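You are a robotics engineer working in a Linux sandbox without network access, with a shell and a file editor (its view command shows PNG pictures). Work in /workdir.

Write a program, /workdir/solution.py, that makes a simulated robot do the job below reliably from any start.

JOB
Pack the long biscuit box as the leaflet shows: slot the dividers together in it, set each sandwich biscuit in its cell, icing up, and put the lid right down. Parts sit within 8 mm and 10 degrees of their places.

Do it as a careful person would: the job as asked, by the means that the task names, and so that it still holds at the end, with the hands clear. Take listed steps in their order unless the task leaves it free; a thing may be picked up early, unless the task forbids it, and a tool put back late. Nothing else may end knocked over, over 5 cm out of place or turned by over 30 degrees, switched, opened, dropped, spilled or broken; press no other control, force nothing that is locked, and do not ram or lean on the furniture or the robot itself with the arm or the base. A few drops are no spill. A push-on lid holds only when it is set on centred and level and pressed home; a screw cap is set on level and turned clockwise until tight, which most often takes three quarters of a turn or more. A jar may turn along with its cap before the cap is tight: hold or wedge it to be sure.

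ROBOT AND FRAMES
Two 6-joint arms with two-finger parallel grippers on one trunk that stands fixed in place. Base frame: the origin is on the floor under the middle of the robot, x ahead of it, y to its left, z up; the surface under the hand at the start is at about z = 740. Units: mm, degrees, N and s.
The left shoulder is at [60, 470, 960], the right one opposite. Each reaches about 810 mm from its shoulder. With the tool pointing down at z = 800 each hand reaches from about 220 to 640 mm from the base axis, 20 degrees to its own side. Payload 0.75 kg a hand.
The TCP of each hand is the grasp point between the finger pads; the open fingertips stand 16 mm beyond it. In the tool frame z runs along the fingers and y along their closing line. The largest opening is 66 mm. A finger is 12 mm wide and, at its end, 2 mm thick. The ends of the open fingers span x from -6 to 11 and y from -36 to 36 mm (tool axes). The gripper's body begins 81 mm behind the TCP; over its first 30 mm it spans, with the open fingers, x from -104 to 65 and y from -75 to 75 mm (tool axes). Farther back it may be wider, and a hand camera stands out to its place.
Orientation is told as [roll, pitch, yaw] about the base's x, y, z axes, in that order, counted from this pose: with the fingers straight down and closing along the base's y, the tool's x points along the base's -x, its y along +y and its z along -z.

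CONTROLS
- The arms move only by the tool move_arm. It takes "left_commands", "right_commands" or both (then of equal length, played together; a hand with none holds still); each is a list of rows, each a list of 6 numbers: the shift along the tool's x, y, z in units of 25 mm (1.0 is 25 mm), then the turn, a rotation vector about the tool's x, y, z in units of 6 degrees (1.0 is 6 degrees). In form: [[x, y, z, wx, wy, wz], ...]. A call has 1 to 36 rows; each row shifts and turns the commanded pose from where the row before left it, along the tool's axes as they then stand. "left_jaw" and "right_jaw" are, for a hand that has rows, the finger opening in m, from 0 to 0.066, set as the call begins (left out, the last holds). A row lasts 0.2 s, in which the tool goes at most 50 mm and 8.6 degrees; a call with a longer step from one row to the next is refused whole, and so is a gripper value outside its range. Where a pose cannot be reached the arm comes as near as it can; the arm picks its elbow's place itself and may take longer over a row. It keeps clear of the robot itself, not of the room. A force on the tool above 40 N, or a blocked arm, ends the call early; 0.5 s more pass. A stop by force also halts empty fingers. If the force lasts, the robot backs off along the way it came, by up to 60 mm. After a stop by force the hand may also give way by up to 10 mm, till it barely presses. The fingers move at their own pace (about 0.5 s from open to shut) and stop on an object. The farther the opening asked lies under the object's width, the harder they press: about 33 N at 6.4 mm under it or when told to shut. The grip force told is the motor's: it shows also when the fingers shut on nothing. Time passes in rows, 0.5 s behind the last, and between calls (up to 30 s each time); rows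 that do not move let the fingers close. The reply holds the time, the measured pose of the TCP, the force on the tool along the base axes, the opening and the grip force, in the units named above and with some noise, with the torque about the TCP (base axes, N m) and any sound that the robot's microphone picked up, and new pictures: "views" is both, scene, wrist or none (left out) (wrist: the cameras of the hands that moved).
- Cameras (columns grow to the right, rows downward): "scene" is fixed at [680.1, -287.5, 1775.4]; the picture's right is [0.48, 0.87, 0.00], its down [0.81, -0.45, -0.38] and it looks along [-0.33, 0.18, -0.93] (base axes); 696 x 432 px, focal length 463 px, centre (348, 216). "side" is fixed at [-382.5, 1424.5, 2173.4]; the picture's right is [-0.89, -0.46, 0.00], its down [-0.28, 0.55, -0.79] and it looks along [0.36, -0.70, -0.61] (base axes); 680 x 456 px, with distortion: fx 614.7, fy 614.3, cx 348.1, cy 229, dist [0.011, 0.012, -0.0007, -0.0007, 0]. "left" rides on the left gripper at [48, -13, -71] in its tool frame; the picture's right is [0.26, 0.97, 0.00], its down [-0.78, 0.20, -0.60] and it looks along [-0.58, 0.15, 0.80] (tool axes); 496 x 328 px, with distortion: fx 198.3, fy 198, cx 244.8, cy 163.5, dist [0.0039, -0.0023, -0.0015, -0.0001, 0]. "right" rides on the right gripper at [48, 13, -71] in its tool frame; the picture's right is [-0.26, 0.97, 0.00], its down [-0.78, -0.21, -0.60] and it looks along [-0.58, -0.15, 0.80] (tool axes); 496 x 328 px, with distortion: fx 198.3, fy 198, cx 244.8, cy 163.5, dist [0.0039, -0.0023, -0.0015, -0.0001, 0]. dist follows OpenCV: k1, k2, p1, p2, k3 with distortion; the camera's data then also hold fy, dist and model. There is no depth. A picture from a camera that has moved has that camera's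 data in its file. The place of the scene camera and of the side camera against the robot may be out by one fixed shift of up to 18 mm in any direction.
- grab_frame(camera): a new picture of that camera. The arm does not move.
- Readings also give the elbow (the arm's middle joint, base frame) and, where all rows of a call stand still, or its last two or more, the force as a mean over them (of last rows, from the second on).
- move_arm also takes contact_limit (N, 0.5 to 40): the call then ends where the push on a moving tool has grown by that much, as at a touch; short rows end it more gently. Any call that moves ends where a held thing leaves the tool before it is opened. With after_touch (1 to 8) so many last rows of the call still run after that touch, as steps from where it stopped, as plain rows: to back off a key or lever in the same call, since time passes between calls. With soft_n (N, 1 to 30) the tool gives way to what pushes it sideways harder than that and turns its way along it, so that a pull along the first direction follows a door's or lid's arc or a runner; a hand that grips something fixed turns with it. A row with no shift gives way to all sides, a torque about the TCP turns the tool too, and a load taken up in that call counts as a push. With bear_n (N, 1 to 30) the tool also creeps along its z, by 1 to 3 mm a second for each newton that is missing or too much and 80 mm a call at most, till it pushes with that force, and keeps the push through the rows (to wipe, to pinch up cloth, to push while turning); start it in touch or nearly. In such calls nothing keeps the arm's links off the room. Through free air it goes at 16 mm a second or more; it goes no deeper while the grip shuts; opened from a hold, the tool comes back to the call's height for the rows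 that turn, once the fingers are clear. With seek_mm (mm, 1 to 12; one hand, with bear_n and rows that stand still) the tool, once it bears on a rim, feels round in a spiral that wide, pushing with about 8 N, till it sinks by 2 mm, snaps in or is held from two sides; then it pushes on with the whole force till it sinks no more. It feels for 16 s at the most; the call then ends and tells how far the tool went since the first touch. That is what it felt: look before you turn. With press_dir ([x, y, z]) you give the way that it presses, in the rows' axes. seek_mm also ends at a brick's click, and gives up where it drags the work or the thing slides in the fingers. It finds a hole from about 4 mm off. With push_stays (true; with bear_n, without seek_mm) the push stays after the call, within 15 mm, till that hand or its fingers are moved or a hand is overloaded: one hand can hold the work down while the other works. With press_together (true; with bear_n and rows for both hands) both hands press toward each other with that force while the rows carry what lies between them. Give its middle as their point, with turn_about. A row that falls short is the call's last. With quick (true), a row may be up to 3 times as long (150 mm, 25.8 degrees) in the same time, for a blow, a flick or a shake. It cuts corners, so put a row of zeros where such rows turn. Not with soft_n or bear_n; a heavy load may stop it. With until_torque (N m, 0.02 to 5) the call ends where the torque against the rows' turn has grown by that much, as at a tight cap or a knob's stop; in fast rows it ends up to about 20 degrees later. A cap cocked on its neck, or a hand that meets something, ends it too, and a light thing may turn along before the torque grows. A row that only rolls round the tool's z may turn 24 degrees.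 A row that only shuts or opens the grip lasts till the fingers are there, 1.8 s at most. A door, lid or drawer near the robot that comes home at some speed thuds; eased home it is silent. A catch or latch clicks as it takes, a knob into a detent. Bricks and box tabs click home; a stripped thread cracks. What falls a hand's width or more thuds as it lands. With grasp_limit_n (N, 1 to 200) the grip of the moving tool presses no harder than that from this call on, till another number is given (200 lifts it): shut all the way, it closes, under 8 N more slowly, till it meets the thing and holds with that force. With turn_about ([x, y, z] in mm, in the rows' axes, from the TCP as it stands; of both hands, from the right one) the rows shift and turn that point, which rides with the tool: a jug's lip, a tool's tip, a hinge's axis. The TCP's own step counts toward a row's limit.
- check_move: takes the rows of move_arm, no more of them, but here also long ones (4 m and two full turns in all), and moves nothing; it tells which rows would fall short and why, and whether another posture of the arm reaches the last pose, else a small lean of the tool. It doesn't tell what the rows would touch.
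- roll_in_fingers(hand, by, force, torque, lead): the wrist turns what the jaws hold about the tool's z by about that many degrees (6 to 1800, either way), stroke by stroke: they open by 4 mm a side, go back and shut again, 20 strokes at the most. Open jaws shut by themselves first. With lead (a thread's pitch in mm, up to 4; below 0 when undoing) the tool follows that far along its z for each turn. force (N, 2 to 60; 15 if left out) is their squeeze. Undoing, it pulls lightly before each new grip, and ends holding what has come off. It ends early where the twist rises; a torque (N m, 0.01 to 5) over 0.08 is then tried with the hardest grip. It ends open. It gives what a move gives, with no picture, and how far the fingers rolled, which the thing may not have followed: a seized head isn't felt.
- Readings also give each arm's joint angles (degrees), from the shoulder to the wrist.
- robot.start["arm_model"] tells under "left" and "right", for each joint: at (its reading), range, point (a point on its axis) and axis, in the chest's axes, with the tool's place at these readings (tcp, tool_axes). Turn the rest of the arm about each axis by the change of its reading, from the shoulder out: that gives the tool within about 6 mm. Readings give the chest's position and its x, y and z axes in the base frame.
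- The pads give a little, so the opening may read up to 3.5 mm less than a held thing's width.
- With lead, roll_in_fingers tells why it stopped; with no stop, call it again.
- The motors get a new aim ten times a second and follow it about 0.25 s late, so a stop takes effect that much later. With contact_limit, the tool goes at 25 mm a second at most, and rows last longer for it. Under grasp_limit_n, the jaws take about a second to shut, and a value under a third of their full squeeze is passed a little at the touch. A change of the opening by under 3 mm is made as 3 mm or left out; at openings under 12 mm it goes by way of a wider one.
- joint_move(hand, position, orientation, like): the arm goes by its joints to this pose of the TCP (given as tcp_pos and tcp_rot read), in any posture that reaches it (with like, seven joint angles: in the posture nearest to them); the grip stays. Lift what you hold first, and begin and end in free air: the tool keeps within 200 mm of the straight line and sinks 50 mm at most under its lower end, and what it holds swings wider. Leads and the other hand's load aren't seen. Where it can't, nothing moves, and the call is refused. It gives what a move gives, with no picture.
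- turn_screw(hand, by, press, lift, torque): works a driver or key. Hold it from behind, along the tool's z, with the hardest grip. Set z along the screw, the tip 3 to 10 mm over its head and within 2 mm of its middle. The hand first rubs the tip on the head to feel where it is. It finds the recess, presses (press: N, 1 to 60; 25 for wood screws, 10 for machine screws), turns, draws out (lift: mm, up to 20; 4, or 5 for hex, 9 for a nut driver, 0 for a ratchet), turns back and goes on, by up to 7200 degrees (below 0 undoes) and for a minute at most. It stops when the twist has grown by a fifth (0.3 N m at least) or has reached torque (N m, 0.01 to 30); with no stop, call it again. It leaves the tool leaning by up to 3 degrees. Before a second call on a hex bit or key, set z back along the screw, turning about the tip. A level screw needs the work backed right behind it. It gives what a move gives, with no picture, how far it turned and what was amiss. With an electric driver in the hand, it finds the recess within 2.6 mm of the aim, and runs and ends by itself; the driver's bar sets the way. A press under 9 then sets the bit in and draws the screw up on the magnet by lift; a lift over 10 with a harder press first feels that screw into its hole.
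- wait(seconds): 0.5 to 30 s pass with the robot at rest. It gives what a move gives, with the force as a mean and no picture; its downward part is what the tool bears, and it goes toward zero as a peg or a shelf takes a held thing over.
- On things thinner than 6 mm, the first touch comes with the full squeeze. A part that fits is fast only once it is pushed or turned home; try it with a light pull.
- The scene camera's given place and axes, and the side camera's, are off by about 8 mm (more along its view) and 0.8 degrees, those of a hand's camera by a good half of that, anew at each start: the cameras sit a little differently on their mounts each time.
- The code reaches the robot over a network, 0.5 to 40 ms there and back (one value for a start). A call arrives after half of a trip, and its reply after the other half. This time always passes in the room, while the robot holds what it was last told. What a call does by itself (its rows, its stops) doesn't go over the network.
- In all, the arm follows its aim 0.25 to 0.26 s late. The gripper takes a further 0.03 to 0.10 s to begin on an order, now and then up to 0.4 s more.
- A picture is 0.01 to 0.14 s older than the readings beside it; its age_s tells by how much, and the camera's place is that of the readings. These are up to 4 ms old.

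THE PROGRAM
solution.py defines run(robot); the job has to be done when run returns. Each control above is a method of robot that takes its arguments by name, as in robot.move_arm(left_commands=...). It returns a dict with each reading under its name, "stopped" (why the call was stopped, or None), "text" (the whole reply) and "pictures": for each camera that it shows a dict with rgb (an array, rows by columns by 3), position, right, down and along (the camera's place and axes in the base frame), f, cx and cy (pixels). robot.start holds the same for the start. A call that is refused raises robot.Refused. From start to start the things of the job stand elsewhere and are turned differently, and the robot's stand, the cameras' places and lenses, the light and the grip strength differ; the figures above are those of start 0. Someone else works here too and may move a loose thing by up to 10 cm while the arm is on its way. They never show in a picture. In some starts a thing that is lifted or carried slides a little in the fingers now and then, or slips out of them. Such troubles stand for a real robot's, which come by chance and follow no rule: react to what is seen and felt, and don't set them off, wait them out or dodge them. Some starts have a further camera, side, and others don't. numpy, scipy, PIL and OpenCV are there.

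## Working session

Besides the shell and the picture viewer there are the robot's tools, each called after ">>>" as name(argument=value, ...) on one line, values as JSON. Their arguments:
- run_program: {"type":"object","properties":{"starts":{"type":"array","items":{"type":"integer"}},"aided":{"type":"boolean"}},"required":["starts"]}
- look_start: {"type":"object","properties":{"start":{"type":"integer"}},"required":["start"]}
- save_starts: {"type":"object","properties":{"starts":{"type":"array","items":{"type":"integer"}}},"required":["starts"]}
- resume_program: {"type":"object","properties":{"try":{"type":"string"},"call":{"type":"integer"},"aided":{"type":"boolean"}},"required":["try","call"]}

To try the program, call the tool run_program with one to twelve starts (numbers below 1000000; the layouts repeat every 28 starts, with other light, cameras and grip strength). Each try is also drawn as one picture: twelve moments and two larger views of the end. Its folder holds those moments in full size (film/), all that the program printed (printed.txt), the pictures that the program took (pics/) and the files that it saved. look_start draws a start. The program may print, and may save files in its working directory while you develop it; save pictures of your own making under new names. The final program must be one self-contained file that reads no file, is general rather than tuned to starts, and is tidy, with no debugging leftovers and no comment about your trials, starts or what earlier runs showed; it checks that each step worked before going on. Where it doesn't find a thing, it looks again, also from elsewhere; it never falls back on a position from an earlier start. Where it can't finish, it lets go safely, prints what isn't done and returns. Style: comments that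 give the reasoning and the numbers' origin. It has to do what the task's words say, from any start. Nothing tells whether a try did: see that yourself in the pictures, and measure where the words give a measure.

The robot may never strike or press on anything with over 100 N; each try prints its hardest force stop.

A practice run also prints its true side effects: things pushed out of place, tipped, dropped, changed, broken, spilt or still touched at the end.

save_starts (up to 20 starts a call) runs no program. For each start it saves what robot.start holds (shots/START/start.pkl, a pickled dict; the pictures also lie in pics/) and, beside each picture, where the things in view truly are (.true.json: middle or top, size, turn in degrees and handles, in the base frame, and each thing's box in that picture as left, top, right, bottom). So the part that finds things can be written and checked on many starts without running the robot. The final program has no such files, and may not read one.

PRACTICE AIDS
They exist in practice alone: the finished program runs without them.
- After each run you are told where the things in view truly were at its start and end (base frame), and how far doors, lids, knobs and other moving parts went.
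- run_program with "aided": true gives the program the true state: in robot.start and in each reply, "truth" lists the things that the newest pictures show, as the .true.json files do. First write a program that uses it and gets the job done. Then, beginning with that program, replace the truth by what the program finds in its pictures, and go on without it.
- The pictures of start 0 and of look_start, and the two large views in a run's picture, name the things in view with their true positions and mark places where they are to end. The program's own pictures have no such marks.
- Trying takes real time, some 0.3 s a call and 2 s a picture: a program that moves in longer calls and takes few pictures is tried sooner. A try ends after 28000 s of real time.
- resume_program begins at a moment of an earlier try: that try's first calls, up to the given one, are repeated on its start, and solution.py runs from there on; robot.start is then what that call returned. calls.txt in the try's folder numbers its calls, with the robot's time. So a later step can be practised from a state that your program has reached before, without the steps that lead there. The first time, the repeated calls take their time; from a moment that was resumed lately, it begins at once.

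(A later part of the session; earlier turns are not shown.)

```bash
cd /workdir && cat src/40_hand.py src/50_things.py
```

```text
# ---------------------------------------------------------------------------------------------
# The hand. Its finger was triangulated in the hand's camera at several openings: a wedge with a
# knuckle behind it. y counts outward from half the opening.
# ---------------------------------------------------------------------------------------------

TIP = 18.7
WEDGE = np.array([(x, y, z) for xs, ys, z in (((-3.4, 6.7), (0.15, 1.35), TIP),
                                              ((-19.9, 16.8), (4.45, 21.9), -30.0))
                  for x in xs for y in ys])
KNUCKLE = np.array([(x, y, z) for x, z in ((14.4, -29.4), (24.3, -42.3), (26.3, -49), (14.8, -66.5),
                                           (-21, -30), (-21, -75)) for y in (5.1, 26.1)])


def on_finger(points, side, opening):
    return (np.asarray(points) + (0, opening / 2, 0)) * (1, side, 1)


def finger(side, opening):
    """The three edges round a fingertip that the hand's camera sees against the background."""
    wedge = on_finger(WEDGE, side, opening)
    points, tangents = [], []
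    for a, b, parts in ((0, 4, np.linspace(0.03, 0.6, 16)), (3, 7, np.linspace(0.03, 0.5, 16)),
                        (0, 2, np.linspace(0.25, 0.75, 4))):
        points += [wedge[a] + (wedge[b] - wedge[a]) * part for part in parts]
        tangents += [(wedge[b] - wedge[a]) / norm(wedge[b] - wedge[a])] * len(parts)
    return Contour("dark", wedge, np.array(points), np.array(tangents), wedge.mean(axis=0))


def hide_fingers(view, mount, opening):
    """Marks the pixels that the hand's own fingers cover."""
    mask = np.zeros(view.rgb.shape[:2], np.uint8)
    for piece, side in itertools.product((WEDGE, KNUCKLE), (1, -1)):
        corners = apply(inv(mount), on_finger(piece, side, opening))
        corners[:, 2] = np.maximum(corners[:, 2], 3.0)
        cv2.fillConvexPoly(mask, cv2.convexHull((view.project(corners) * 8).astype(np.int32)), 1, shift=3)
    view.hidden = cv2.dilate(mask, np.ones((3, 3), np.uint8)).astype(np.float32)


def find_mount(view, nominal, opening):
    """The camera's true pose in the tool's frame, from where the fingers show; None if they don't.

    The mount is out by some 4 mm and half a degree, so the search starts from several places.
    """
    view.hidden[:] = 0
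    fingers = [finger(side, opening) for side in (1, -1)]
    fits = [fit_outline(view, lambda x: [(f, inv(nominal @ step(x))) for f in fingers],
                        [4, 4, 5, 0.4, 0.4, 0.4], reaches=(12, 8, 4, 2, 2), start=start + (0, 0, 0, 0))
            for start in ((0, 0), (5, 0), (-5, 0), (0, 5), (0, -5))]
    best = max(fits, key=lambda fit: fit.matched)
    return (nominal @ step(best.x), best.share)

# ---------------------------------------------------------------------------------------------
# The things, as measured in the hands' cameras. Each has its origin under its middle, with z up,
# y along the box and x toward the box's back.
# ---------------------------------------------------------------------------------------------

RIM, FLOOR = 34.4, 3.6
CARD_HEIGHT = 26.0
PITCH = 51.6
LID_HEIGHT = 18.5
BISCUIT_HEIGHT = 20.5
MAT, TRAY = TABLE + 6, TABLE + 4


def frame(half_width, half_length, breadth, bottom, inner_bottom, top):
    """Four mitred walls."""
    corners = [(1, 1), (1, -1), (-1, -1), (-1, 1)]
    return [np.array([(sx * (half_width - inward), sy * (half_length - inward), z)
                      for sx, sy in (corners[i], corners[i - 1])
                      for inward, z in ((0, bottom), (0, top), (breadth, inner_bottom), (breadth, top))])
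            for i in range(4)]


def ring(half_width, half_length):
    return [(sx * half_width, sy * half_length) for sx, sy in ((1, 1), (1, -1), (-1, -1), (-1, 1), (1, 1))]


class Kind:
    """What one sort of thing looks like, and the turn (period) that leaves it the same.

    For search(), its colour shows at the heights levels along the lines on, and not along the
    lines off.
    """

    def __init__(self, name, shape, period, levels, on, off):
        self.name, self.shape, self.period = name, shape, period
        self.levels, self.on, self.off = levels, on, off
        self.radius = norm(shape.corners[:, :2]).max()


def biscuit_kind(name, colour, period, radius):
    """A biscuit is known by its icing, whose radius is given over the angle from the back."""
    angles = np.arange(-177.5, 180, 5)
    rim = np.c_[np.cos(np.radians(angles)), np.sin(np.radians(angles)), 0 * angles] * radius(angles)[:, None]
    tangents = np.roll(rim, -1, axis=0) - np.roll(rim, 1, axis=0)
    tangents /= norm(tangents)[:, None]
    top = np.array([0, 0, BISCUIT_HEIGHT])
    # The baked part stands out by 1.3 mm round the icing.
    body = np.vstack([1.07 * rim[::6], 1.07 * rim[::6] + top])
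    shape = Contour(colour, body, rim + top, tangents, rim + top + np.cross((0, 0, 1), tangents))
    loop = np.vstack([rim, rim[:1]])[:, :2]
    return Kind(name, shape, period, [BISCUIT_HEIGHT], [0.4 * loop, 0.75 * loop], [1.35 * loop])


BOX = Kind("box", Shape("pink", frame(53.5, 131.5, 2.5, 0, FLOOR, RIM)), 180, [RIM - 2, RIM - 16],
           [ring(52, 130)], [ring(42, 120), ring(62, 140)])
LID = Kind("lid", Shape("pink", frame(57, 135, 2, 0, 0, LID_HEIGHT)
                        + frame(57, 135, 10.3, LID_HEIGHT - 1.5, LID_HEIGHT - 1.5, LID_HEIGHT)),
           180, [LID_HEIGHT], [ring(52, 130)], [ring(36, 114), ring(68, 146)])
ZIGZAG = np.array([(-50, 127), (0, 127), (0, -127), (50, -127)])
LONG = Kind("long divider", Shape("card", [block(-1, 1, -128, 128, 0, CARD_HEIGHT),
                                           block(-50, 0, 126, 128, 0, CARD_HEIGHT),
                                           block(0, 50, -128, -126, 0, CARD_HEIGHT)]),
            180, [CARD_HEIGHT - 2, CARD_HEIGHT - 12], [ZIGZAG], [ZIGZAG + 9, ZIGZAG - 9])
SHORT = Kind("short divider", Shape("card", [block(-50, 50, -1, 1, 0, CARD_HEIGHT)]),
             180, [CARD_HEIGHT - 2, CARD_HEIGHT - 12], [[(-48, 0), (48, 0)]],
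             [[(-48, 9), (48, 9)], [(-48, -9), (48, -9)], [(57, 0), (90, 0)], [(-57, 0), (-90, 0)]])
HEART = biscuit_kind("heart", "rose", 360, lambda a: np.interp(
    np.abs(a), np.arange(0, 181, 10), [10.0, 12.0, 16.2, 18.9, 20.5, 21.1, 20.6, 19.4, 17.9, 16.3, 14.8,
                                       13.7, 13.05, 12.8, 12.8, 13.2, 13.9, 15.2, 16.8]))
FLOWER = biscuit_kind("flower", "green", 60, lambda a: 14.65 + 3.55 * np.abs(np.sin(np.radians(3 * a))) ** 1.4)
ROUND = biscuit_kind("round biscuit", "lilac", 30, lambda a: 17.4 + 0.33 * np.cos(np.radians(12 * a)))


class Thing:
    def __init__(self, kind, T):
        self.kind, self.T = kind, T


def facing(kind, T, yaw):
    """Of the poses in which a thing looks just as at T, the one turned nearest to yaw."""
    return T @ turn("z", yaw + wrap(yaw_of(T) - yaw, kind.period) - yaw_of(T))


def search(view, kind, base, middle, radius, grid=2.0):
    """Likely poses of a kind of thing that stands on the level base, the best first.

    The picture is laid flat at each of the kind's levels. Only over the thing's footprint does
    its colour show at all of them, and that map is matched with the footprint at every turn.
    """
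    half = int((kind.radius + 45) / grid)
    steps = np.arange(-2 * (half + int(radius / grid)), 2 * (half + int(radius / grid)) + 1) * grid / 2
    x, y = np.meshgrid(middle[0] + steps, middle[1] + steps, indexing="ij")
    pixels = [view.pixels(np.stack([x, y, 0 * x + base + z], axis=-1)) for z in kind.levels]
    seen = np.all([view.shows(p) for p in pixels], axis=0).astype(np.float32)
    colour = np.min([sample(view.share(kind.shape.colour), p) for p in pixels], axis=0) * seen
    slack = 3 if kind.radius < 30 else 5
    maps = cv2.dilate(colour, np.ones((slack, slack), np.uint8))[::2, ::2], colour[::2, ::2]
    seen = np.ascontiguousarray(seen[::2, ::2])
    yaws = np.arange(0, kind.period, min(np.degrees(4.0 / kind.radius), 10)) - kind.period / 2
    best, best_yaw = -1.0, 0.0
    for yaw in yaws:
        means = []
        for lines, image in zip((kind.on, kind.off), maps):
            stencil = np.zeros((2 * half + 1, 2 * half + 1), np.float32)
            cv2.polylines(stencil, [np.round((np.array(line) @ turn("z", yaw)[:2, :2].T / grid + half)[:, ::-1])
                                    .astype(np.int32) for line in lines], False, 1.0)
            total, visible = (cv2.matchTemplate(np.ascontiguousarray(m), stencil / stencil.sum(), cv2.TM_CCORR)
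                              for m in (image * seen, seen))
            # A thing that is partly out of sight is judged by the part that shows.
            means.append(total / np.maximum(visible, 0.6))
        score = means[0] - 1.5 * means[1]
        best, best_yaw = np.maximum(best, score), np.where(score > best, yaw, best_yaw)
    peaks = np.argwhere((best == cv2.dilate(best, np.ones((21, 21), np.uint8))) & (best > 0.15))
    found = [(best[i, j], flat(x[2 * (i + half), 0], y[0, 2 * (j + half)], base, best_yaw[i, j])) for i, j in peaks]
    return sorted(found, key=lambda f: -f[0])
```

```bash
cd /workdir && cat src/60_control.py
```

```text
# ---------------------------------------------------------------------------------------------
# Moving and looking with one arm.
# ---------------------------------------------------------------------------------------------

FULL_STRETCH = 604.0
JOINT_RANGE = np.array([(-175, 175), (-104, 70), (2, 178), (-175, 175), (-105, 126), (-175, 175)])
# Friction lets each joint trail its aim by about this much, either way, and the shoulder sags.
TRAIL = np.array([0.2, 0.75, 0.4, 0.25, 0.2, 0.25])
SAG = np.array([0.0, -0.35, 0.1, -0.25, 0.0, 0.0])
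LEAST_STEP = np.array([0.05, 0.1, 0.1, 0.15, 0.15, 0.15])
# The true joint angles differ from the read ones by a fixed part and a part that varies with the
# posture (standard deviations, degrees).
FIXED_ERROR = np.array([0.7, 0.7, 0.7, 3.0, 3.0, 3.0])
VARYING_ERROR = np.array([0.15, 0.3, 0.3, 0.6, 0.6, 0.6])


class Trouble(Exception):
    """A step didn't work."""


def between(side, A, B, part):
    """A pose on the way from A to B. The wrist goes straight, so it stays within reach, and the
    hand turns the way round that the last joint allows."""
    wrists, yaws, leans = [], [], []
    for T in (A, B):
        q = joints(side, T)
        wrists.append(T[:3, 3] - WRIST_TO_TCP * T[:3, 2])
        yaws.append(q[0] - q[5] + wrap(yaw_of(T @ DOWN) - q[0] + q[5]))
        leans.append(unstep(turn("z", -yaws[-1]) @ T @ DOWN) * (0, 0, 0, 1, 1, 1))
    wrist, yaw, lean, height = ((1 - part) * a + part * b for a, b in (wrists, yaws, leans, (A[2, 3], B[2, 3])))
    T = turn("z", yaw) @ step(lean) @ DOWN
    T[:3, 3] = *(wrist + WRIST_TO_TCP * T[:3, 2])[:2], height
    return T


class Hand:
    """One arm. Poses given to it and told by it are true ones, as far as it has learnt them."""

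    def __init__(self, robot, side):
        self.robot, self.side = robot, side
        self.fixed, self.offset, self.spread = None, np.zeros(6), np.diag(FIXED_ERROR ** 2)
        self.lag = np.c_[SAG, TRAIL]
        self.lag_spread = np.array([np.diag([0.3, 0.3 * trail]) ** 2 for trail in TRAIL])
        self.mount = self.held = self.grip = self.width = self.seen_at = self.view = None
        self.note(robot.start)
        self.aim = self.q

    def note(self, reply):
        self.reply = reply
        angles = Rotation.from_euler("xyz", reply[self.side + "_tcp_rot"], degrees=True)
        self.read = pose(reply[self.side + "_tcp_pos"], angles.as_matrix()) @ DOWN
        self.q = joints(self.side, self.read)
        self.opening = reply[self.side + "_opening"]

    @property
    def T(self):
        return forward(self.side, self.q + self.offset)

    def reaches(self, T, margin=0.0):
        q = joints(self.side, T)
        return (stretch(self.side, T) < FULL_STRETCH - margin and q[4] > 5
                and (np.abs(q - JOINT_RANGE.mean(axis=1)) < np.ptp(JOINT_RANGE, axis=1) / 2 - 2 - margin).all())

    def play(self, aims, jaw=None, **options):
        """Sends a row for each of these joint aims. Tells whether they all ran."""
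        rows = []
        for a, b in zip([self.aim] + aims, aims):
            whole = unstep(inv(forward(self.side, a)) @ forward(self.side, b))
            parts = np.linspace(0, 1, int(max(norm(whole[:3]) / 48, norm(whole[3:]) / 8)) + 2)
            poses = [forward(self.side, a + part * (b - a)) for part in parts]
            rows += [(unstep(inv(A) @ B) / (25, 25, 25, 6, 6, 6)).tolist() for A, B in zip(poses, poses[1:])]
        if jaw is not None:
            options[self.side + "_jaw"] = jaw / 1000
        for first in range(0, len(rows), 36):
            self.note(self.robot.move_arm(**{self.side + "_commands": rows[first:first + 36]}, **options))
            if self.reply["stopped"] or "out of reach" in self.reply["text"]:
                # The robot then goes on from where it has got to.
                self.aim = self.q
                return False
        self.aim = aims[-1]
        return True

    def move(self, *goals, pace=30.0, touching=False, jaw=None):
        """Goes through the goals at up to pace mm a row, each joint aimed ahead by its trail."""
        path, A = [], self.T
        for B in goals:
            if not self.reaches(B):
                raise Trouble(f"the {self.side} arm can't reach {B[:3, 3].round()}")
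            probe = [between(self.side, A, B, part) for part in np.linspace(0, 1, 13)]
            moves = np.array([unstep(inv(a) @ b) for a, b in zip(probe, probe[1:])])
            rows = 12 * max(norm(moves[:, :3]).max() / pace, norm(moves[:, 3:]).max() / min(pace / 4, 6.0))
            parts = np.linspace(0, 1, int(rows) + 2)[1:]
            if B is goals[-1]:
                # A joint that is eased to rest ends the same way behind its aim each time.
                parts = np.r_[parts[:-1], 1 - parts[0] * np.array([0.4, 0.12, 0.0])]
            path += [between(self.side, A, B, part) for part in parts]
            A = B
        track = np.array([self.q] + [joints(self.side, T) - self.offset for T in path])
        ways = np.zeros_like(track)
        for j in range(6):
            # Between its turning points a joint goes one way. One that has next to no way to go is
            # aimed at the middle of its play, where it stays put.
            steps = np.diff(track[:, j])
            turns = np.r_[0, np.flatnonzero(steps[1:] * steps[:-1] <= 0) + 1, len(steps)]
            for a, b in zip(turns, turns[1:]):
                if abs(track[b, j] - track[a, j]) > LEAST_STEP[j]:
                    ways[a + 1:b + 1, j] = np.sign(steps[a])
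        done = self.play(list((track + self.lag[:, 0] + ways * self.lag[:, 1])[1:]), jaw)
        if done and not touching:
            self.learn_lag(ways[-1], track[0])
        return done

    def learn_lag(self, way, before):
        """A Kalman filter for each joint's sag and trail, from where it has come to rest."""
        travel = norm(self.q - before)
        for j in range(6):
            self.lag_spread[j] += np.diag([0.03, 0.005]) ** 2 * (travel + 2)
            if way[j]:
                h = np.array([1.0, way[j]])
                gain = self.lag_spread[j] @ h / (h @ self.lag_spread[j] @ h + 0.1 ** 2)
                self.lag[j] += gain * (self.aim[j] - self.q[j] - h @ self.lag[j])
                self.lag_spread[j] -= np.outer(gain, h @ self.lag_spread[j])

    def settle(self, T, within=0.7, point=None, rise=5.0):
        """Comes down on T again and again, till a point of the tool rests close enough to its place.

        A small step alone would stick or overshoot; a run-up from above repeats to half a millimetre.
        """
        point = np.array([(0, 0, TIP)] if point is None else point, float)
        for _ in range(6):
            miss = apply(self.T, point) - apply(T, point)
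            if norm(miss[:, :2]).max() < within and np.abs(miss[:, 2]).max() < 2 * within + 0.3:
                break
            self.move(shift(z=rise) @ T, T, pace=2.5)

    def set_jaw(self, opening, **options):
        self.play([self.aim] * 2, opening, **options)

    def shut(self, force):
        """Shuts the fingers, and waits till they have come to rest."""
        for _ in range(4):
            before = self.opening
            self.set_jaw(0.0, grasp_limit_n=force)
            if abs(self.opening - before) < 0.5:
                break

    def holds(self):
        return self.opening > 0.5 * self.width

    def strain(self, T):
        """How awkward a pose is: near full stretch, near the end of the roll, or with the wrist
        straight, where its two rolls work against each other."""
        if not self.reaches(T, 7):
            return np.inf
        q = joints(self.side, T)
        return ((max(stretch(self.side, T) - 545, 0) / 25) ** 2 + (q[5] / 130) ** 4 + (q[3] / 70) ** 2
                + (max(30 - q[4], 0) / 10) ** 2)

    def look(self):
        """A new picture. What was learnt of the arm's error in another posture fades."""
        self.play([self.aim], views="wrist")
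        view = self.view = View(self.reply["pictures"][self.side])
        if self.mount is None:
            mount, share = find_mount(view, inv(self.read) @ view.T, self.opening)
            if share < 0.7:
                return None
            self.mount = mount
        if self.seen_at is not None:
            keep = np.exp(-norm(self.q - self.seen_at) / 30)
            if self.fixed is not None:
                self.offset = self.fixed + keep * (self.offset - self.fixed)
                self.spread = keep ** 2 * self.spread[:6, :6]
            self.spread[:6, :6] += np.diag(2 * (1 - keep ** 2) * VARYING_ERROR ** 2 + 0.03 ** 2)
        self.seen_at = self.q
        view.T = self.T @ self.mount
        hide_fingers(view, self.mount, self.opening)
        return view

    def locate(self, thing, T, others, doubt=(15, 15, 0.5, 10), least=0.55):
        """Measures, in the last picture, a thing that stands about at T, and the arm's own error
        with it. doubt tells how far its x, y, z and yaw may be out; None goes on from the last
        measurement of a thing that has stayed put. Tells whether the thing showed clearly."""
        prior = self.spread if doubt is None else block_diag(self.spread[:6, :6], np.diag(doubt) ** 2)
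        root = np.linalg.cholesky(prior)

        def seen(v):
            x = root @ v
            return inv(forward(self.side, self.q + self.offset + x[:6]) @ self.mount) @ T @ flat(*x[6:])

        def covers(v):
            return ([(other.kind.shape, seen(v) @ inv(thing.T) @ other.T) for other in others]
                    + ([(self.held.kind.shape, inv(self.mount) @ self.grip)] if self.held else []))

        reaches = (20, 14, 9, 5, 3, 2) if thing.kind.radius > 30 else (14, 9, 5, 3, 2)
        fit = fit_outline(self.view, lambda v: [(thing.kind.shape, seen(v))], np.ones(10), covers, reaches)
        if fit.share < least or fit.matched < 25:
            return False
        x = root @ fit.x
        self.spread = root @ np.linalg.inv(np.eye(10) + fit.information) @ root.T
        self.offset = self.offset + x[:6]
        self.view.T = self.T @ self.mount
        thing.T = T @ flat(*x[6:])
        return True

    def locate_held(self, others=(), doubt=(3, 3, 3, 4, 4, 4)):
        """Measures, in the last picture, how the held thing sits in the fingers."""
        tips = inv(self.grip) @ shift(z=TIP)
        covers = [(other.kind.shape, inv(self.view.T) @ other.T) for other in others]
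        fit = fit_outline(self.view, lambda x: [(self.held.kind.shape, inv(self.mount) @ shift(z=TIP) @ step(x) @ inv(tips))],
                          doubt, lambda x: covers, (12, 8, 5, 3, 2))
        if fit.share < 0.5 or fit.matched < 15:
            return False
        self.grip = shift(z=TIP) @ step(fit.x) @ inv(tips)
        self.held.T = self.T @ self.grip
        return True
```

```bash
cd /workdir && cat src/70_table.py
```

```text
# ---------------------------------------------------------------------------------------------
# Finding things, taking them and carrying them.
# ---------------------------------------------------------------------------------------------

PARK = {"left": flat(300, 420, 960, 0) @ DOWN, "right": flat(320, -440, 960, 0) @ DOWN}
# Spots to look at in a search. A picture from 300 mm covers some 200 mm ahead and 500 mm across.
SPOTS = {"left": [(x, y) for x in (450, 300, 600) for y in (190, -50, 420)],
         "right": [(x, y) for x in (420, 560, 280) for y in (-130, -430, 50)]}
# Nothing of the job stands higher than the box, so all is carried over this level.
CLEAR = TABLE + RIM + 14
OPEN = 66.0


def pinch(x, y, z, yaw, lean):
    """A tool pose whose pads, 4 mm above their tips, meet at a point. A lean about the closing
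    line draws the wrist back to the camera's side and leaves the pads upright."""
    return flat(x, y, z, yaw) @ turn("y", -lean) @ DOWN @ shift(-1.7, 0, 4 - TIP)


def easiest(hand, options, stations):
    """Of (cost, tool pose on a thing) options, the one that is easiest at all the thing's stations."""
    costs = [cost + max(hand.strain(S @ G) for S in stations) for cost, G in options]
    return min(costs), options[int(np.argmin(costs))][1]


def over(thing, T, margin=0.0):
    """Whether T lies over the footprint of the box or of the lid."""
    return (np.abs((inv(thing.T) @ T)[:2, 3]) < np.array([57, 135]) + margin).all()


class Table:
    """What is known of the things on the table, and the two hands that work there."""

    def __init__(self, robot):
        self.robot = robot
        self.left, self.right = Hand(robot, "left"), Hand(robot, "right")
        self.things, self.packed, self.box = [], [], None
        self.hints, self.searches, self.spots = {}, 0, None

    def around(self, thing):
        """The things that may cover this one in a picture."""
        return [other for other in self.things if other not in (thing, self.left.held, self.right.held)
                and apart(other.T, thing.T) < other.kind.radius + thing.kind.radius + 40]

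    def rise(self, hand):
        """Lifts the fingertips, and what they hold, straight up over everything."""
        low = apply(hand.T, (0, 0, TIP))[2]
        if hand.held:
            low = min(low, apply(hand.T @ hand.grip, hand.held.kind.shape.corners)[:, 2].min())
        if low < CLEAR - 4:
            self.carry(hand, shift(z=CLEAR - low) @ hand.T, pace=8, touching=True)

    def park(self, hand):
        if apart(hand.T, PARK[hand.side]) > 30:
            self.rise(hand)
            hand.move(PARK[hand.side], pace=45)

    def travel(self, hand, T, jaw=None):
        """Goes to T over everything, with the other hand out of the way."""
        self.park(self.left if hand is self.right else self.right)
        self.rise(hand)
        self.carry(hand, T, pace=25 if hand.held else 45, jaw=jaw)

    def carry(self, hand, *goals, **how):
        """Moves, and makes sure that the arm got through and still holds what it held."""
        done = hand.move(*goals, **how)
        if hand.held:
            thing = hand.held
            thing.T = hand.T @ hand.grip
            if not hand.holds():
                hand.held = None
                self.forget(thing)
                raise Trouble(f"the {thing.kind.name} has slipped out of the fingers")
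        if not done:
            raise Trouble(f"the {hand.side} arm was stopped: {hand.reply['stopped']}")

    def overlook(self, hand, point, distance=300.0, yaw=0.0):
        """Shows a point to the hand's camera, 18 degrees off the fingers' line, where they hide nothing."""
        ray = np.array([-np.sin(np.radians(18)), 0, np.cos(np.radians(18))])
        options = []
        for turned, lean in itertools.product(range(-90, 91, 15), range(-10, 50, 5)):
            T = pose(point) @ turn("z", yaw + turned) @ turn("y", -lean) @ DOWN @ pose((-48, 0, 71) - distance * ray)
            options.append(((turned / 45) ** 2 + (lean / 20) ** 2, T))
        cost, T = easiest(hand, options, [np.eye(4)])
        if np.isfinite(cost):
            self.travel(hand, T, OPEN)
            return hand.look()

    def candidates(self, view, kind, base, middle, radius, sought=None):
        """search(), without the places of the other things that are known."""
        known = [thing for thing in self.things if thing is not sought and thing not in self.packed]
        found = []
        for score, T in search(view, kind, base, middle, radius):
            taken = any(over(thing, T) if thing.kind in (BOX, LID) else apart(thing.T, T) < 20 for thing in known)
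            # Box and lid are both pink frames, but only the lid has a white ribbon across it.
            ribbon = sample(view.share("card"), view.pixels(apply(T, [(x, 0, LID_HEIGHT) for x in range(-40, 41, 5)])))
            if score > 0.5 and not taken and (kind not in (BOX, LID) or (ribbon.mean() > 0.6) == (kind is LID)):
                found.append(T)
        return found

    def spot(self, hand, kind, base, middle, most=1):
        """Adds the things of a kind that the hand's last picture shows well to those known."""
        found = []
        for T in self.candidates(hand.view, kind, base, middle, 200)[:most + 3]:
            thing = Thing(kind, facing(kind, T, 0))
            if (len(found) < most and hand.view.shows(hand.view.pixels(apply(T, kind.shape.points))).mean() > 0.7
                    and hand.locate(thing, thing.T, self.around(thing), (25, 25, 0.5, 10), 0.72)):
                self.things.append(thing)
                found.append(thing)
        return found

    def loose(self, kind):
        return [thing for thing in self.things if thing.kind is kind and thing not in self.packed]

    def forget(self, thing):
        """The next search for a thing that has got lost begins where it was last."""
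        self.things.remove(thing)
        self.hints[thing.kind] = thing.T[:2, 3]

    def find(self, hand, kind, base, near, most=1):
        """Looks near a point from three sides, and then all over the table, till such a thing shows."""
        near = self.hints.get(kind, near)
        spots = sorted(SPOTS[hand.side], key=lambda spot: norm(np.array(spot) - near))
        # No two searches in a row look from the same side.
        self.searches += 1
        for spot, yaw in [(near, 0), (near, 55), (near, -55)] + [(spot, 0) for spot in spots]:
            if not self.loose(kind) and self.overlook(hand, (*spot, TABLE), yaw=yaw + 20 * (self.searches % 3 - 1)):
                self.spot(hand, kind, base, spot, most)
        if not self.loose(kind):
            raise Trouble(f"no {kind.name} is to be seen")
        return self.loose(kind)[0]

    def see(self, hand, thing):
        """Measures a thing in the hand's last picture: where it was, or else nearby."""
        before = thing.T
        # Seen edge on, little more of a divider shows than its top.
        found = hand.locate(thing, before, self.around(thing), least=0.4 if thing.kind is SHORT else 0.55)
        if not found:
            for T in self.candidates(hand.view, thing.kind, before[2, 3], before[:2, 3], 120, thing)[:3]:
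                found = found or hand.locate(thing, facing(thing.kind, T, yaw_of(before)), [], least=0.72)
        if found and thing is self.box:
            for part in self.packed:
                part.T = thing.T @ inv(before) @ part.T
        return found

    def calibrate(self, hand):
        """Learns an arm's fixed error from views of the box, which is level and of known size."""
        near = SPOTS[hand.side][0] if self.box is None else self.box.T[:2, 3]
        self.things.clear()
        box, views = self.find(hand, BOX, TABLE, near), 0
        for y, distance, yaw in ((0, 230, 0), (60, 200, -45), (-60, 200, 45), (0, 280, 20), (0, 260, -20)):
            if views < 3 and self.overlook(hand, apply(box.T, (0, y, RIM)), distance, yaw):
                views += hand.locate(box, box.T, [], None)
        if views < 2:
            raise Trouble(f"the box doesn't show clearly to the {hand.side} camera")
        hand.fixed = hand.offset
        return box

    def get_bearings(self):
        """Calibrates both arms. An error at the waist can't be told from the place of the box, so
        the two waists are turned till both arms agree on that place."""
        self.box = None
        right = self.box = self.calibrate(self.right)
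        left = self.box = self.calibrate(self.left)
        levers = [np.cross((0, 0, 1), box.T[:3, 3] - SHOULDER[side])[:2] for box, side in ((left, "left"), (right, "right"))]
        turns = np.degrees(np.linalg.solve(np.c_[levers[0], -levers[1]], (right.T - left.T)[:2, 3]))
        if np.abs(turns).max() < 3:
            for hand, angle in zip((self.left, self.right), turns):
                hand.fixed = hand.offset = hand.offset + (angle, 0, 0, 0, 0, 0)
            self.box.T = about(SHOULDER["left"], turn("z", turns[0])) @ left.T

    def take(self, hand, thing, choose, opening, widths, force=200.0):
        """Grips a thing and lifts it. choose() gives the tool's pose on it; the fingers go down at
        this opening and must then stop between the two widths."""
        for _ in range(4):
            grip, before = choose(), thing.T
            self.travel(hand, shift(z=32) @ thing.T @ grip, OPEN)
            if not (hand.look() and self.see(hand, thing)):
                self.forget(thing)
                raise Trouble(f"the {thing.kind.name} isn't where it was")
            if apart(before, thing.T) < 8 and abs(wrap(yaw_of(before) - yaw_of(thing.T))) < 8:
                break
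        T = thing.T @ grip
        self.carry(hand, shift(z=16) @ T, pace=5, jaw=opening)
        hand.settle(shift(z=16) @ T, 1.0)
        self.carry(hand, T, pace=3)
        hand.shut(force)
        if not widths[0] < hand.opening < widths[1]:
            hand.set_jaw(opening)
            raise Trouble(f"the fingers have missed the {thing.kind.name}")
        hand.held, hand.grip, hand.width = thing, inv(grip), hand.opening
        self.rise(hand)

    def put(self, hand, *places, **how):
        """Carries the held thing through these poses in the box's frame."""
        self.carry(hand, *(self.box.T @ place @ inv(hand.grip) for place in places), **how)

    def steady(self, hand, place, within=0.7):
        """settle() for the held thing's outermost points, at a pose in the box's frame."""
        hand.settle(self.box.T @ place @ inv(hand.grip), within, apply(hand.grip, hand.held.kind.shape.corners))

    def inspect(self, hand, doubt, box=True):
        """Measures the held thing and the box in one picture; gives the one's pose in the other."""
        if not (hand.look() and hand.locate_held(self.around(hand.held), doubt)):
            raise Trouble(f"the {hand.held.kind.name} doesn't show in the fingers")
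        if box and not self.see(hand, self.box):
            raise Trouble("the box isn't where it was")
        hand.held.T = hand.T @ hand.grip
        return inv(self.box.T) @ hand.held.T

    def offer(self, hand, place, doubt):
        """Brings the held thing to a pose over the box, and measures both from there."""
        for _ in range(4):
            self.travel(hand, self.box.T @ place @ inv(hand.grip))
            if norm(unstep(inv(place) @ self.inspect(hand, doubt))) < 7:
                return
        raise Trouble("the box doesn't stay put")

    def let_go(self, hand, opening, rest):
        """Opens the fingers and draws them out. The thing is taken to have come to rest at rest."""
        hand.set_jaw(opening)
        hand.held.T, hand.held = rest, None
        self.rise(hand)

    def measure(self, hand, part, *guesses):
        """The pose in the box's frame, tilted or not, of a part that lies about as in one of the
        guesses; None if it doesn't show there in the hand's last picture."""
        box = inv(hand.view.T) @ self.box.T
        covers = [(other.kind.shape, inv(hand.view.T) @ other.T) for other in self.around(part)]
        fits = [fit_outline(hand.view, lambda x: [(part.kind.shape, box @ guess @ step(x))],
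                            (3, 3, 2, 2, 2, 5), lambda x: covers, (9, 5, 3, 2)) for guess in guesses]
        fit, guess = max(zip(fits, guesses), key=lambda pair: pair[0].matched)
        return guess @ step(fit.x) if fit.share > 0.5 and fit.matched > 15 else None

    def clearing(self):
        """Spots of bare table before the box. Each hand looks, as glare and shadow move with it."""
        x, y = np.meshgrid(np.arange(140, 520, 2.0), np.arange(-180, 180, 2.0), indexing="ij")
        bare = np.zeros(x.shape, bool)
        for hand in (self.right, self.left):
            view = self.overlook(hand, (self.box.T[0, 3] - 130, 0, TABLE), 280)
            if view:
                pixels = view.pixels(np.stack([x, y, 0 * x + TABLE], axis=-1))
                wood = view.shows(pixels) & (sample(view.share("wood"), pixels) > 0.5)
                lit = sample(view.smooth, pixels).max(axis=-1)
                # The floor beyond the edge is brown too, but lies in the dark.
                bare |= wood & (lit > 0.5 * np.percentile(np.r_[lit[wood], 0], 80))
        room = 2 * cv2.distanceTransform(np.pad(cv2.medianBlur(bare.astype(np.uint8), 5), 1), cv2.DIST_L2, 5)[1:-1, 1:-1]
        return np.stack([x, y, room], axis=-1)[::5, ::5][room[::5, ::5] > 20]
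```

```bash
cd /workdir && cat src/80_job.py src/90_run.py tools/debug.py tools/sum.sh tools/show.py tools/build.sh
```

```text
# ---------------------------------------------------------------------------------------------
# The dividers.
# ---------------------------------------------------------------------------------------------

# The pads square up a card between them, so it can only slide and turn in its own plane.
CARD_PLAY = (3, 0.4, 3, 0.5, 2, 0.5)
CARD_OPENING, CARD_WIDTHS = 20.0, (0.3, 4.0)


def pack_long(table):
    """The long divider has 1 mm of play all round, less than the arm's error over its length. So
    it is held near its right end, where the camera sees it, and its left end is dipped in first
    and slid into the corner, which then guides it."""
    hand, seat = table.right, shift(z=FLOOR)
    if not hand.held:
        card = table.find(hand, LONG, MAT, table.box.T[:2, 3] + (-30, -330))
        options = [((lean / 15) ** 2, pinch(0, -100, CARD_HEIGHT - 8, 90, lean)) for lean in (0, 10, 20, 30)]
        table.take(hand, card, lambda: easiest(hand, options, [card.T, table.box.T @ seat])[1], CARD_OPENING, CARD_WIDTHS)
    card = hand.held

    def slanted(x, y, z, yaw, dip):
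        return shift(x, y, z) @ about((0, -128, 0), turn("z", yaw) @ turn("x", -dip))

    table.offer(hand, slanted(0, -8, RIM + 16, -1.5, 0), CARD_PLAY)
    table.put(hand, slanted(0, -8, RIM + 18, -1.5, 2), slanted(0, -8, RIM + 4, -1.5, 3.5), pace=4)
    table.put(hand, slanted(-1, -4, RIM + 4, 0, 3.5), slanted(-1, 1, RIM + 4, 0, 3.5), pace=2, touching=True)
    table.inspect(hand, CARD_PLAY)
    table.put(hand, slanted(-1, 1.2, RIM + 7, -0.2, 3.5), slanted(-1, 1.2, RIM - 7, -0.2, 3), pace=2, touching=True)
    table.inspect(hand, CARD_PLAY)
    # Drawn back, the far end is free of the wall, where its friction would have a long lever.
    table.put(hand, slanted(0, -1.5, RIM - 10, 0, 3), shift(0, -1, -1) @ seat, pace=3, touching=True)
    last = table.inspect(hand, CARD_PLAY)
    table.let_go(hand, CARD_OPENING, table.box.T @ seat)
    table.packed.append(card)
    hand.set_jaw(OPEN)
    hand.look()
    table.see(hand, table.box)
    table.measure(hand, card, seat, last)


def pack_short(table, y):
    """A short divider goes past the rim askew, which gives its ends 4 mm of room, and is then
    turned square, so that the walls centre it over the funnel of the long divider's slot."""
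    hand, seat = table.right, shift(0, y, FLOOR)
    if not hand.held:
        card = table.find(hand, SHORT, MAT, table.box.T[:2, 3] + (100, -330), 4)
        options = [((lean / 20) ** 2, pinch(-22 + lean / 6, 0, CARD_HEIGHT - 7, 0, lean)) for lean in range(0, 46, 5)]
        table.take(hand, card, lambda: easiest(hand, options, [card.T, table.box.T @ seat])[1], CARD_OPENING, CARD_WIDTHS)
    card = hand.held
    table.offer(hand, flat(0, y, RIM + 14, 23), CARD_PLAY)
    table.put(hand, flat(0, y, RIM + 3, 23), pace=4)
    table.steady(hand, flat(0, y, RIM + 3, 23), 1.5)
    table.put(hand, flat(0, y, RIM - 6, 23), pace=3, touching=True)
    table.put(hand, flat(0, y, RIM - 7, 0), pace=10, touching=True)
    table.inspect(hand, CARD_PLAY)
    table.put(hand, shift(z=-2) @ seat, pace=2.5, touching=True)
    hand.look()
    table.let_go(hand, CARD_OPENING, table.box.T @ seat)
    table.packed.append(card)
    hand.set_jaw(OPEN)
    hand.look()
    table.see(hand, table.box)
    table.measure(hand, card, seat, shift(z=10) @ seat)


# ---------------------------------------------------------------------------------------------
# The biscuits.
# ---------------------------------------------------------------------------------------------

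# The leaflet's steps 4 and 5: the back row and then the front row, each from the left.
CELLS = [(kind, shift(x, (2 - i) * PITCH, FLOOR))
         for x, row in ((26, (HEART, FLOWER, ROUND, HEART, FLOWER)), (-26, (FLOWER, HEART, ROUND, FLOWER, HEART)))
         for i, kind in enumerate(row)]
# Where the pads find two faces opposite each other: x, y, the tool's yaw, and the width there.
HOLDS = {HEART: [(x, y, yaw + half, width) for half in (0, 180)
                 for x, y, yaw, width in ((6.6, 0, 0, 39), (2, -3.8, 44, 35), (2, 3.8, -44, 35))],
         FLOWER: [(0, 0, yaw, 35) for yaw in range(30, 360, 60)],
         ROUND: [(0, 0, yaw, 38) for yaw in range(0, 360, 15)]}
# Well under the 7 N that dent baked goods.
GENTLE = 4.0
BISCUIT_PLAY = (3, 2, 2, 2, 3, 5)


def fall(grip, width, cell):
    """How far over the floor a biscuit has to be let go, for the opened fingers to clear the walls."""
    edges = np.vstack([WEDGE[:4] + part * (WEDGE[4:] - WEDGE[:4]) for part in np.linspace(0, 0.7, 35)])
    points = apply(grip, np.vstack([on_finger(edges, side, width + 4) for side in (1, -1)]))
    top = np.where((np.abs(apply(cell, points)[:, :2]) > (50, 126)).any(axis=1), RIM - FLOOR, CARD_HEIGHT)
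    return np.max(top - points[:, 2], where=(np.abs(points[:, :2]) > 23.8).any(axis=1), initial=0.0)


def biscuit_grips(kind, cell=None):
    options = []
    for (x, y, yaw, width), lean in itertools.product(HOLDS[kind], range(0, 36, 7)):
        grip = pinch(x, y, BISCUIT_HEIGHT - 4, yaw, lean)
        options.append(((lean / 20) ** 2 + (0 if cell is None else (fall(grip, width, cell) / 7) ** 2), grip))
    return options


def take_biscuit(table, hand, biscuit, options, goal):
    table.take(hand, biscuit, lambda: easiest(hand, options, [biscuit.T, goal])[1], 54.0, (27, 43), GENTLE)


def take_stock(table):
    """Finds all the biscuits. They stand alike on the tray, so the hearts tell how the others face."""
    for spot in SPOTS["left"]:
        wanted = {kind: sum(k is kind for k, _ in CELLS) - sum(thing.kind is kind for thing in table.things) for kind in HOLDS}
        if any(wanted.values()) and table.overlook(table.left, (*spot, TABLE), 260):
            for kind, most in wanted.items():
                table.spot(table.left, kind, TRAY, spot, most)
    front = np.median([yaw_of(thing.T) for thing in table.things if thing.kind is HEART] or [0.0])
    for thing in table.things:
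        if thing.kind in HOLDS and thing not in table.packed:
            thing.T = facing(thing.kind, thing.T, front)


def hand_over(table, biscuit, taker, options, goal):
    """Where no arm reaches both the biscuit and its cell, the other one sets it down half way."""
    giver = table.left if taker is table.right else table.right
    if table.spots is None:
        table.spots = table.clearing()
    spots = []
    for x, y, room in table.spots:
        S = shift(x, y, TABLE)
        # 42 mm are room for the open fingers beside a wall.
        if not any(over(thing, S, 40) if thing.kind in (BOX, LID) else apart(thing.T, S) < 62
                   for thing in table.things if thing is not biscuit and thing not in table.packed):
            far = max(norm(S[:2, 3] - shoulder[:2]) for shoulder in SHOULDER.values())
            spots.append(((max(32 - room, 0) / 4) ** 2 + (max(far - 530, 0) / 30) ** 2, S))
    if not spots:
        raise Trouble("there is no room on the table to hand a biscuit over")
    spot = min(spots, key=lambda option: option[0])[1]
    gives, takes = ([option for option in grips if np.isfinite(hand.strain(T @ option[1]))] or grips
                    for hand, grips, T in ((giver, biscuit_grips(biscuit.kind), biscuit.T), (taker, options, goal)))
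    rest = min((spot @ turn("z", yaw) for yaw in range(-180, 180, 30)),
               key=lambda T: easiest(giver, gives, [biscuit.T, T])[0] + easiest(taker, takes, [T, goal])[0])
    take_biscuit(table, giver, biscuit, gives, rest)
    table.travel(giver, shift(z=CLEAR - TABLE) @ rest @ inv(giver.grip))
    giver.look()
    giver.locate_held(doubt=BISCUIT_PLAY)
    table.carry(giver, shift(z=1) @ rest @ inv(giver.grip), pace=5, touching=True)
    table.let_go(giver, 52.0, rest)


def pack_biscuit(table, kind, cell):
    options, goal = biscuit_grips(kind, cell), table.box.T @ cell
    hands = (table.right, table.left)
    hand = next((hand for hand in hands if hand.held), None)
    if hand is None:
        table.find(table.left, kind, TRAY, SPOTS["left"][0])
        loose = table.loose(kind)
        plans = [(easiest(hand, options, [thing.T, goal])[0], hand, thing) for hand in hands for thing in loose]
        cost, hand, biscuit = min(plans, key=lambda plan: plan[0])
        if cost > 7:
            hand = min(hands, key=lambda hand: easiest(hand, options, [goal])[0])
            biscuit = max(loose, key=lambda thing: thing.T[1, 3])
            hand_over(table, biscuit, hand, options, goal)
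        take_biscuit(table, hand, biscuit, options, goal)
    biscuit = hand.held
    table.offer(hand, shift(z=RIM + 10) @ cell, BISCUIT_PLAY)
    above = shift(z=RIM) @ cell
    table.put(hand, above, pace=3)
    table.steady(hand, above, 1.2)
    table.put(hand, shift(z=fall(inv(hand.grip), hand.width + 1, cell) + 0.5) @ cell, pace=4, touching=True)
    hand.look()
    table.let_go(hand, hand.width + 5, table.box.T @ cell)
    table.packed.append(biscuit)
    hand.set_jaw(OPEN)
    hand.look()
    table.see(hand, table.box)
    table.measure(hand, biscuit, cell)


# ---------------------------------------------------------------------------------------------
# The lid.
# ---------------------------------------------------------------------------------------------

LID_PLAY = (4, 2, 3, 1.5, 3, 2)


def put_lid(table):
    """The lid is carried by its bow. It has 1.5 mm of play, so one corner is hooked over the box's
    corner first and drawn against it; the rest then comes down square."""
    seat = shift(z=RIM + 1.5 - LID_HEIGHT)
    options = [(cost + (lean / 25) ** 2, pinch(0, 0, LID_HEIGHT + 7 + lean / 15, yaw, lean))
               for yaw, cost in ((0, 0), (35, 3), (-35, 3)) for lean in range(0, 41, 5)]
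    hands = (table.right, table.left)
    hand = next((hand for hand in hands if hand.held), None)
    if hand is None:
        lid = table.find(table.right, LID, TABLE, table.box.T[:2, 3] + (150, 0))
        hand = min(hands, key=lambda hand: easiest(hand, options, [lid.T, table.box.T @ seat])[0])
        table.take(hand, lid, lambda: easiest(hand, options, [lid.T, table.box.T @ seat])[1], OPEN, (38, 60), 25.0)
    lid = hand.held

    def hooked(out, z, slant):
        return shift(-out, -out, z) @ about((-57, -135, 0), turn("x", 1.7 * slant) @ turn("y", -4 * slant))

    table.offer(hand, hooked(5, RIM + 12, 0), LID_PLAY)
    table.put(hand, hooked(5, RIM + 12, 1), hooked(5, RIM + 2, 1), pace=3)
    table.inspect(hand, LID_PLAY)
    table.put(hand, hooked(5, RIM + 5, 1), hooked(5, RIM - 6, 1), pace=2.5, touching=True)
    table.put(hand, hooked(-2.5, RIM - 6, 1), pace=2, touching=True)
    table.inspect(hand, LID_PLAY, False)
    table.put(hand, hooked(-1.5, RIM - 8, 0), pace=2, touching=True)
    table.inspect(hand, LID_PLAY, False)
    table.put(hand, shift(z=-4) @ seat, pace=2, touching=True)
    last = table.inspect(hand, LID_PLAY, False)
    table.let_go(hand, OPEN, table.box.T @ seat)
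    table.packed.append(lid)
    hand.look()
    table.measure(hand, lid, seat, last)


# ---------------------------------------------------------------------------------------------
# The job.
# ---------------------------------------------------------------------------------------------

def run(robot):
    table = Table(robot)
    steps = [("find the box", Table.get_bearings), ("put in the long divider", pack_long)]
    steps += [(f"put in short divider {i + 1}", pack_short, (1.5 - i) * PITCH) for i in range(4)]
    steps += [("find the biscuits", take_stock)]
    steps += [(f"put the {kind.name} in cell {i + 1}", pack_biscuit, kind, cell) for i, (kind, cell) in enumerate(CELLS)]
    steps += [("put on the lid", put_lid)]
    failures = 0
    while steps and failures < 3:
        name, do, *details = steps[0]
        try:
            do(table, *details)
            steps, failures = steps[1:], 0
        except Trouble as trouble:
            failures += 1
    for hand in (table.right, table.left):
        table.park(hand)
    print("Not done: " + "; ".join(name for name, *_ in steps) if steps else "The box is packed.")

# ---- debug ----
import pickle, os, sys, time
np.set_printoptions(suppress=True,precision=2,linewidth=200)
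_fit=fit_outline;DBG=dict(n=0,tag='',ims={},on=True)
def _draw(view,placed,others,label,sc=1.5):
    im=cv2.resize((255*(view.rgb[...,::-1]/255)**.8).astype(np.uint8),None,fx=sc,fy=sc,interpolation=cv2.INTER_CUBIC)
    for i,(s,T) in enumerate(placed):
        p,t=s.outline(view,T,others+placed[:i]+placed[i+1:])
        if not len(p): continue
        px,out=normals(view,T,p,t);off,cl=find_edges(view,s.colour,px,out,2)
        for (u,v),o,c in zip(px,off,cl): cv2.circle(im,(int((u+.5)*sc),int((v+.5)*sc)),1,(0,255,0) if c>.25 and abs(o)<1 else (255,0,0),-1)
    im=im[::-1,::-1].copy();cv2.putText(im,label,(4,18),0,.55,(0,255,255),1);return im
_LOG=open('log.txt','w');_robot=[None]
def log(*a): print(*a,file=_LOG,flush=True)
def fit_outline(view,place,sigma,others=lambda x:[],reaches=(12,6,3,2),start=None):
    f=_fit(view,place,sigma,others,reaches,start);pl=place(f.x)
    if pl[0][0].colour!='dark':
        DBG['n']+=1;name=[k.name for k in globals().values() if isinstance(k,Kind) and k.shape is pl[0][0]]
        label=f"{DBG['n']} {sys._getframe(1).f_code.co_name} {name[0] if name else ''} m{f.matched} s{f.share:.2f}"
        log('   fit',label,'pic',DBG.get('pic'),'' if len(f.x)==10 else f.x)
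        DBG['ims'][DBG['n']]=cv2.imencode('.jpg',_draw(view,pl,others(f.x),label),[1,85])[1]
    return f
_look=Hand.look
def look(self):
    v=_look(self);DBG['pic']=DBG.get('pic',0)+1
    DBG.setdefault('looks',[]).append(dict(side=self.side,q=self.q,offset=self.offset,mount=self.mount,opening=self.opening,grip=self.grip,held=self.held and self.held.kind.name,time=self.reply.get('time'),
        picture={k:(cv2.imencode('.png',np.asarray(x,np.uint8))[1] if k=='rgb' else x) for k,x in self.reply['pictures'][self.side].items()}))
    log(f"look {DBG['pic']} {self.side} t={self.reply.get('time')} open {self.opening}",p4(self.T@shift(z=TIP)@DOWN));return v
Hand.look=look
_loc=Hand.locate
def locate(self,thing,*a,**k):
    r=_loc(self,thing,*a,**k)
    if r: log('      ->',thing.kind.name,p4(thing.T),'off',self.offset)
    return r
Hand.locate=locate
_play=Hand.play
def play(self,*a,**k):
    r=_play(self,*a,**k)
    if not r: log('PLAY STOPPED',self.reply['stopped'],[l for l in self.reply['text'].split('\n') if 'reach' in l])
    s=[l for l in self.reply['text'].split('\n') if any(w in l for w in('sound','heard','thud','click','crack'))]
    if s: log('SOUND',self.reply['time'],s)
    return r
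Hand.play=play
_move=Hand.move
def move(self,*goals,**k):
    q0,T0,lag=self.q,self.T,self.lag.copy();r=_move(self,*goals,**k);g=goals[-1]
    DBG.setdefault('moves',[]).append(dict(side=self.side,q0=q0,q=self.q,aim=self.aim,want=joints(self.side,g)-self.offset,lag=lag,k=k,T0=T0,T=self.T,goal=g,held=self.held and self.held.kind.name,by=sys._getframe(1).f_code.co_name))
    tip=lambda T:apply(T,(0,0,TIP))
    log('      mv',self.side[0],'by',tip(g)-tip(T0),'err',tip(self.T)-tip(g),'str',round(stretch(self.side,g)));return r
Hand.move=move
_shut=Hand.shut
def shut(self,*a,**k):
    _shut(self,*a,**k);log('shut',self.side,self.opening,self.reply[self.side+'_grip_force'],p4(self.T@shift(z=TIP)@DOWN))
Hand.shut=shut
_insp=Table.inspect
def inspect(self,hand,*a,**k):
    r=_insp(self,hand,*a,**k);log('   IN BOX',hand.held.kind.name,p4(r));return r
Table.inspect=inspect
_see=Table.see
def see(self,hand,thing,*a,**k):
    r=_see(self,hand,thing,*a,**k)
    if thing in self.packed: log('   PACKED',r,thing.kind.name,p4(inv(self.box.T)@thing.T))
    return r
Table.see=see
_meas=Table.measure
def measure(self,hand,part,*a,**k):
    r=_meas(self,hand,part,*a,**k);log('   MEASURED',part.kind.name,None if r is None else p4(r));return r
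Table.measure=measure
_ti=Trouble.__init__
def ti(self,*a): log('TROUBLE',*a);_ti(self,*a)
Trouble.__init__=ti
def p4(T):
    y=yaw_of(T);l=unstep(turn('z',-y)@T);return f'[{T[0,3]:.1f} {T[1,3]:.1f} {T[2,3]:.1f}] yaw {y:.2f} tilt {l[3]:.2f} {l[4]:.2f}'
_run=run
def run(robot):
    try: _run(robot)
    except Exception:
        import traceback;log(traceback.format_exc());print(traceback.format_exc()[-600:])
    finally: pickle.dump(DBG,open('dbg.pkl','wb'))
#!/bin/bash
# sum.sh run... : condensed log
for r in "$@"; do echo "== $r"; grep 'IN BOX\|MEASURED\|TROUBLE\|SOUND\|STOPPED\|^shut\|Error' /workdir/runs/$r/log.txt | cut -c1-110 | sed 's/ divider//; s/ biscuit//; s/   IN BOX/IN/; s/   MEASURED/=>/; s/^shut \([a-z]\)[a-z]* \([0-9.]* [0-9.]*\).*/shut \1 \2/; s/ yaw//; s/ tilt//'; done
import sys,pickle,cv2,numpy as np
# show.py run cols scale n1 n2 ... (fit numbers; pN = raw look N)
D=pickle.load(open(f'/workdir/runs/{sys.argv[1]}/dbg.pkl','rb'));cols=int(sys.argv[2]);sc=float(sys.argv[3]);ims=[]
for a in sys.argv[4:]:
    if a[0]=='p':
        im=cv2.imdecode(D['looks'][int(a[1:])-1]['picture']['rgb'],1)[::-1,::-1,::-1];im=cv2.resize((255*(im/255)**.8).astype(np.uint8),(744,492),interpolation=cv2.INTER_CUBIC);cv2.putText(im,a,(4,18),0,.55,(0,255,255),1)
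    else: im=cv2.imdecode(D['ims'][int(a)],1)
    ims.append(cv2.resize(im,None,fx=sc,fy=sc,interpolation=cv2.INTER_AREA))
while len(ims)%cols: ims.append(ims[0]*0)
cv2.imwrite('/workdir/v/a.png',np.vstack([np.hstack(ims[i:i+cols]) for i in range(0,len(ims),cols)]))
#!/bin/bash
# build.sh [extra files...] : concatenates the library and the given files into solution.py
cd /workdir; cat "$@" > solution.py; python3 -m py_compile solution.py && wc -l solution.py
```

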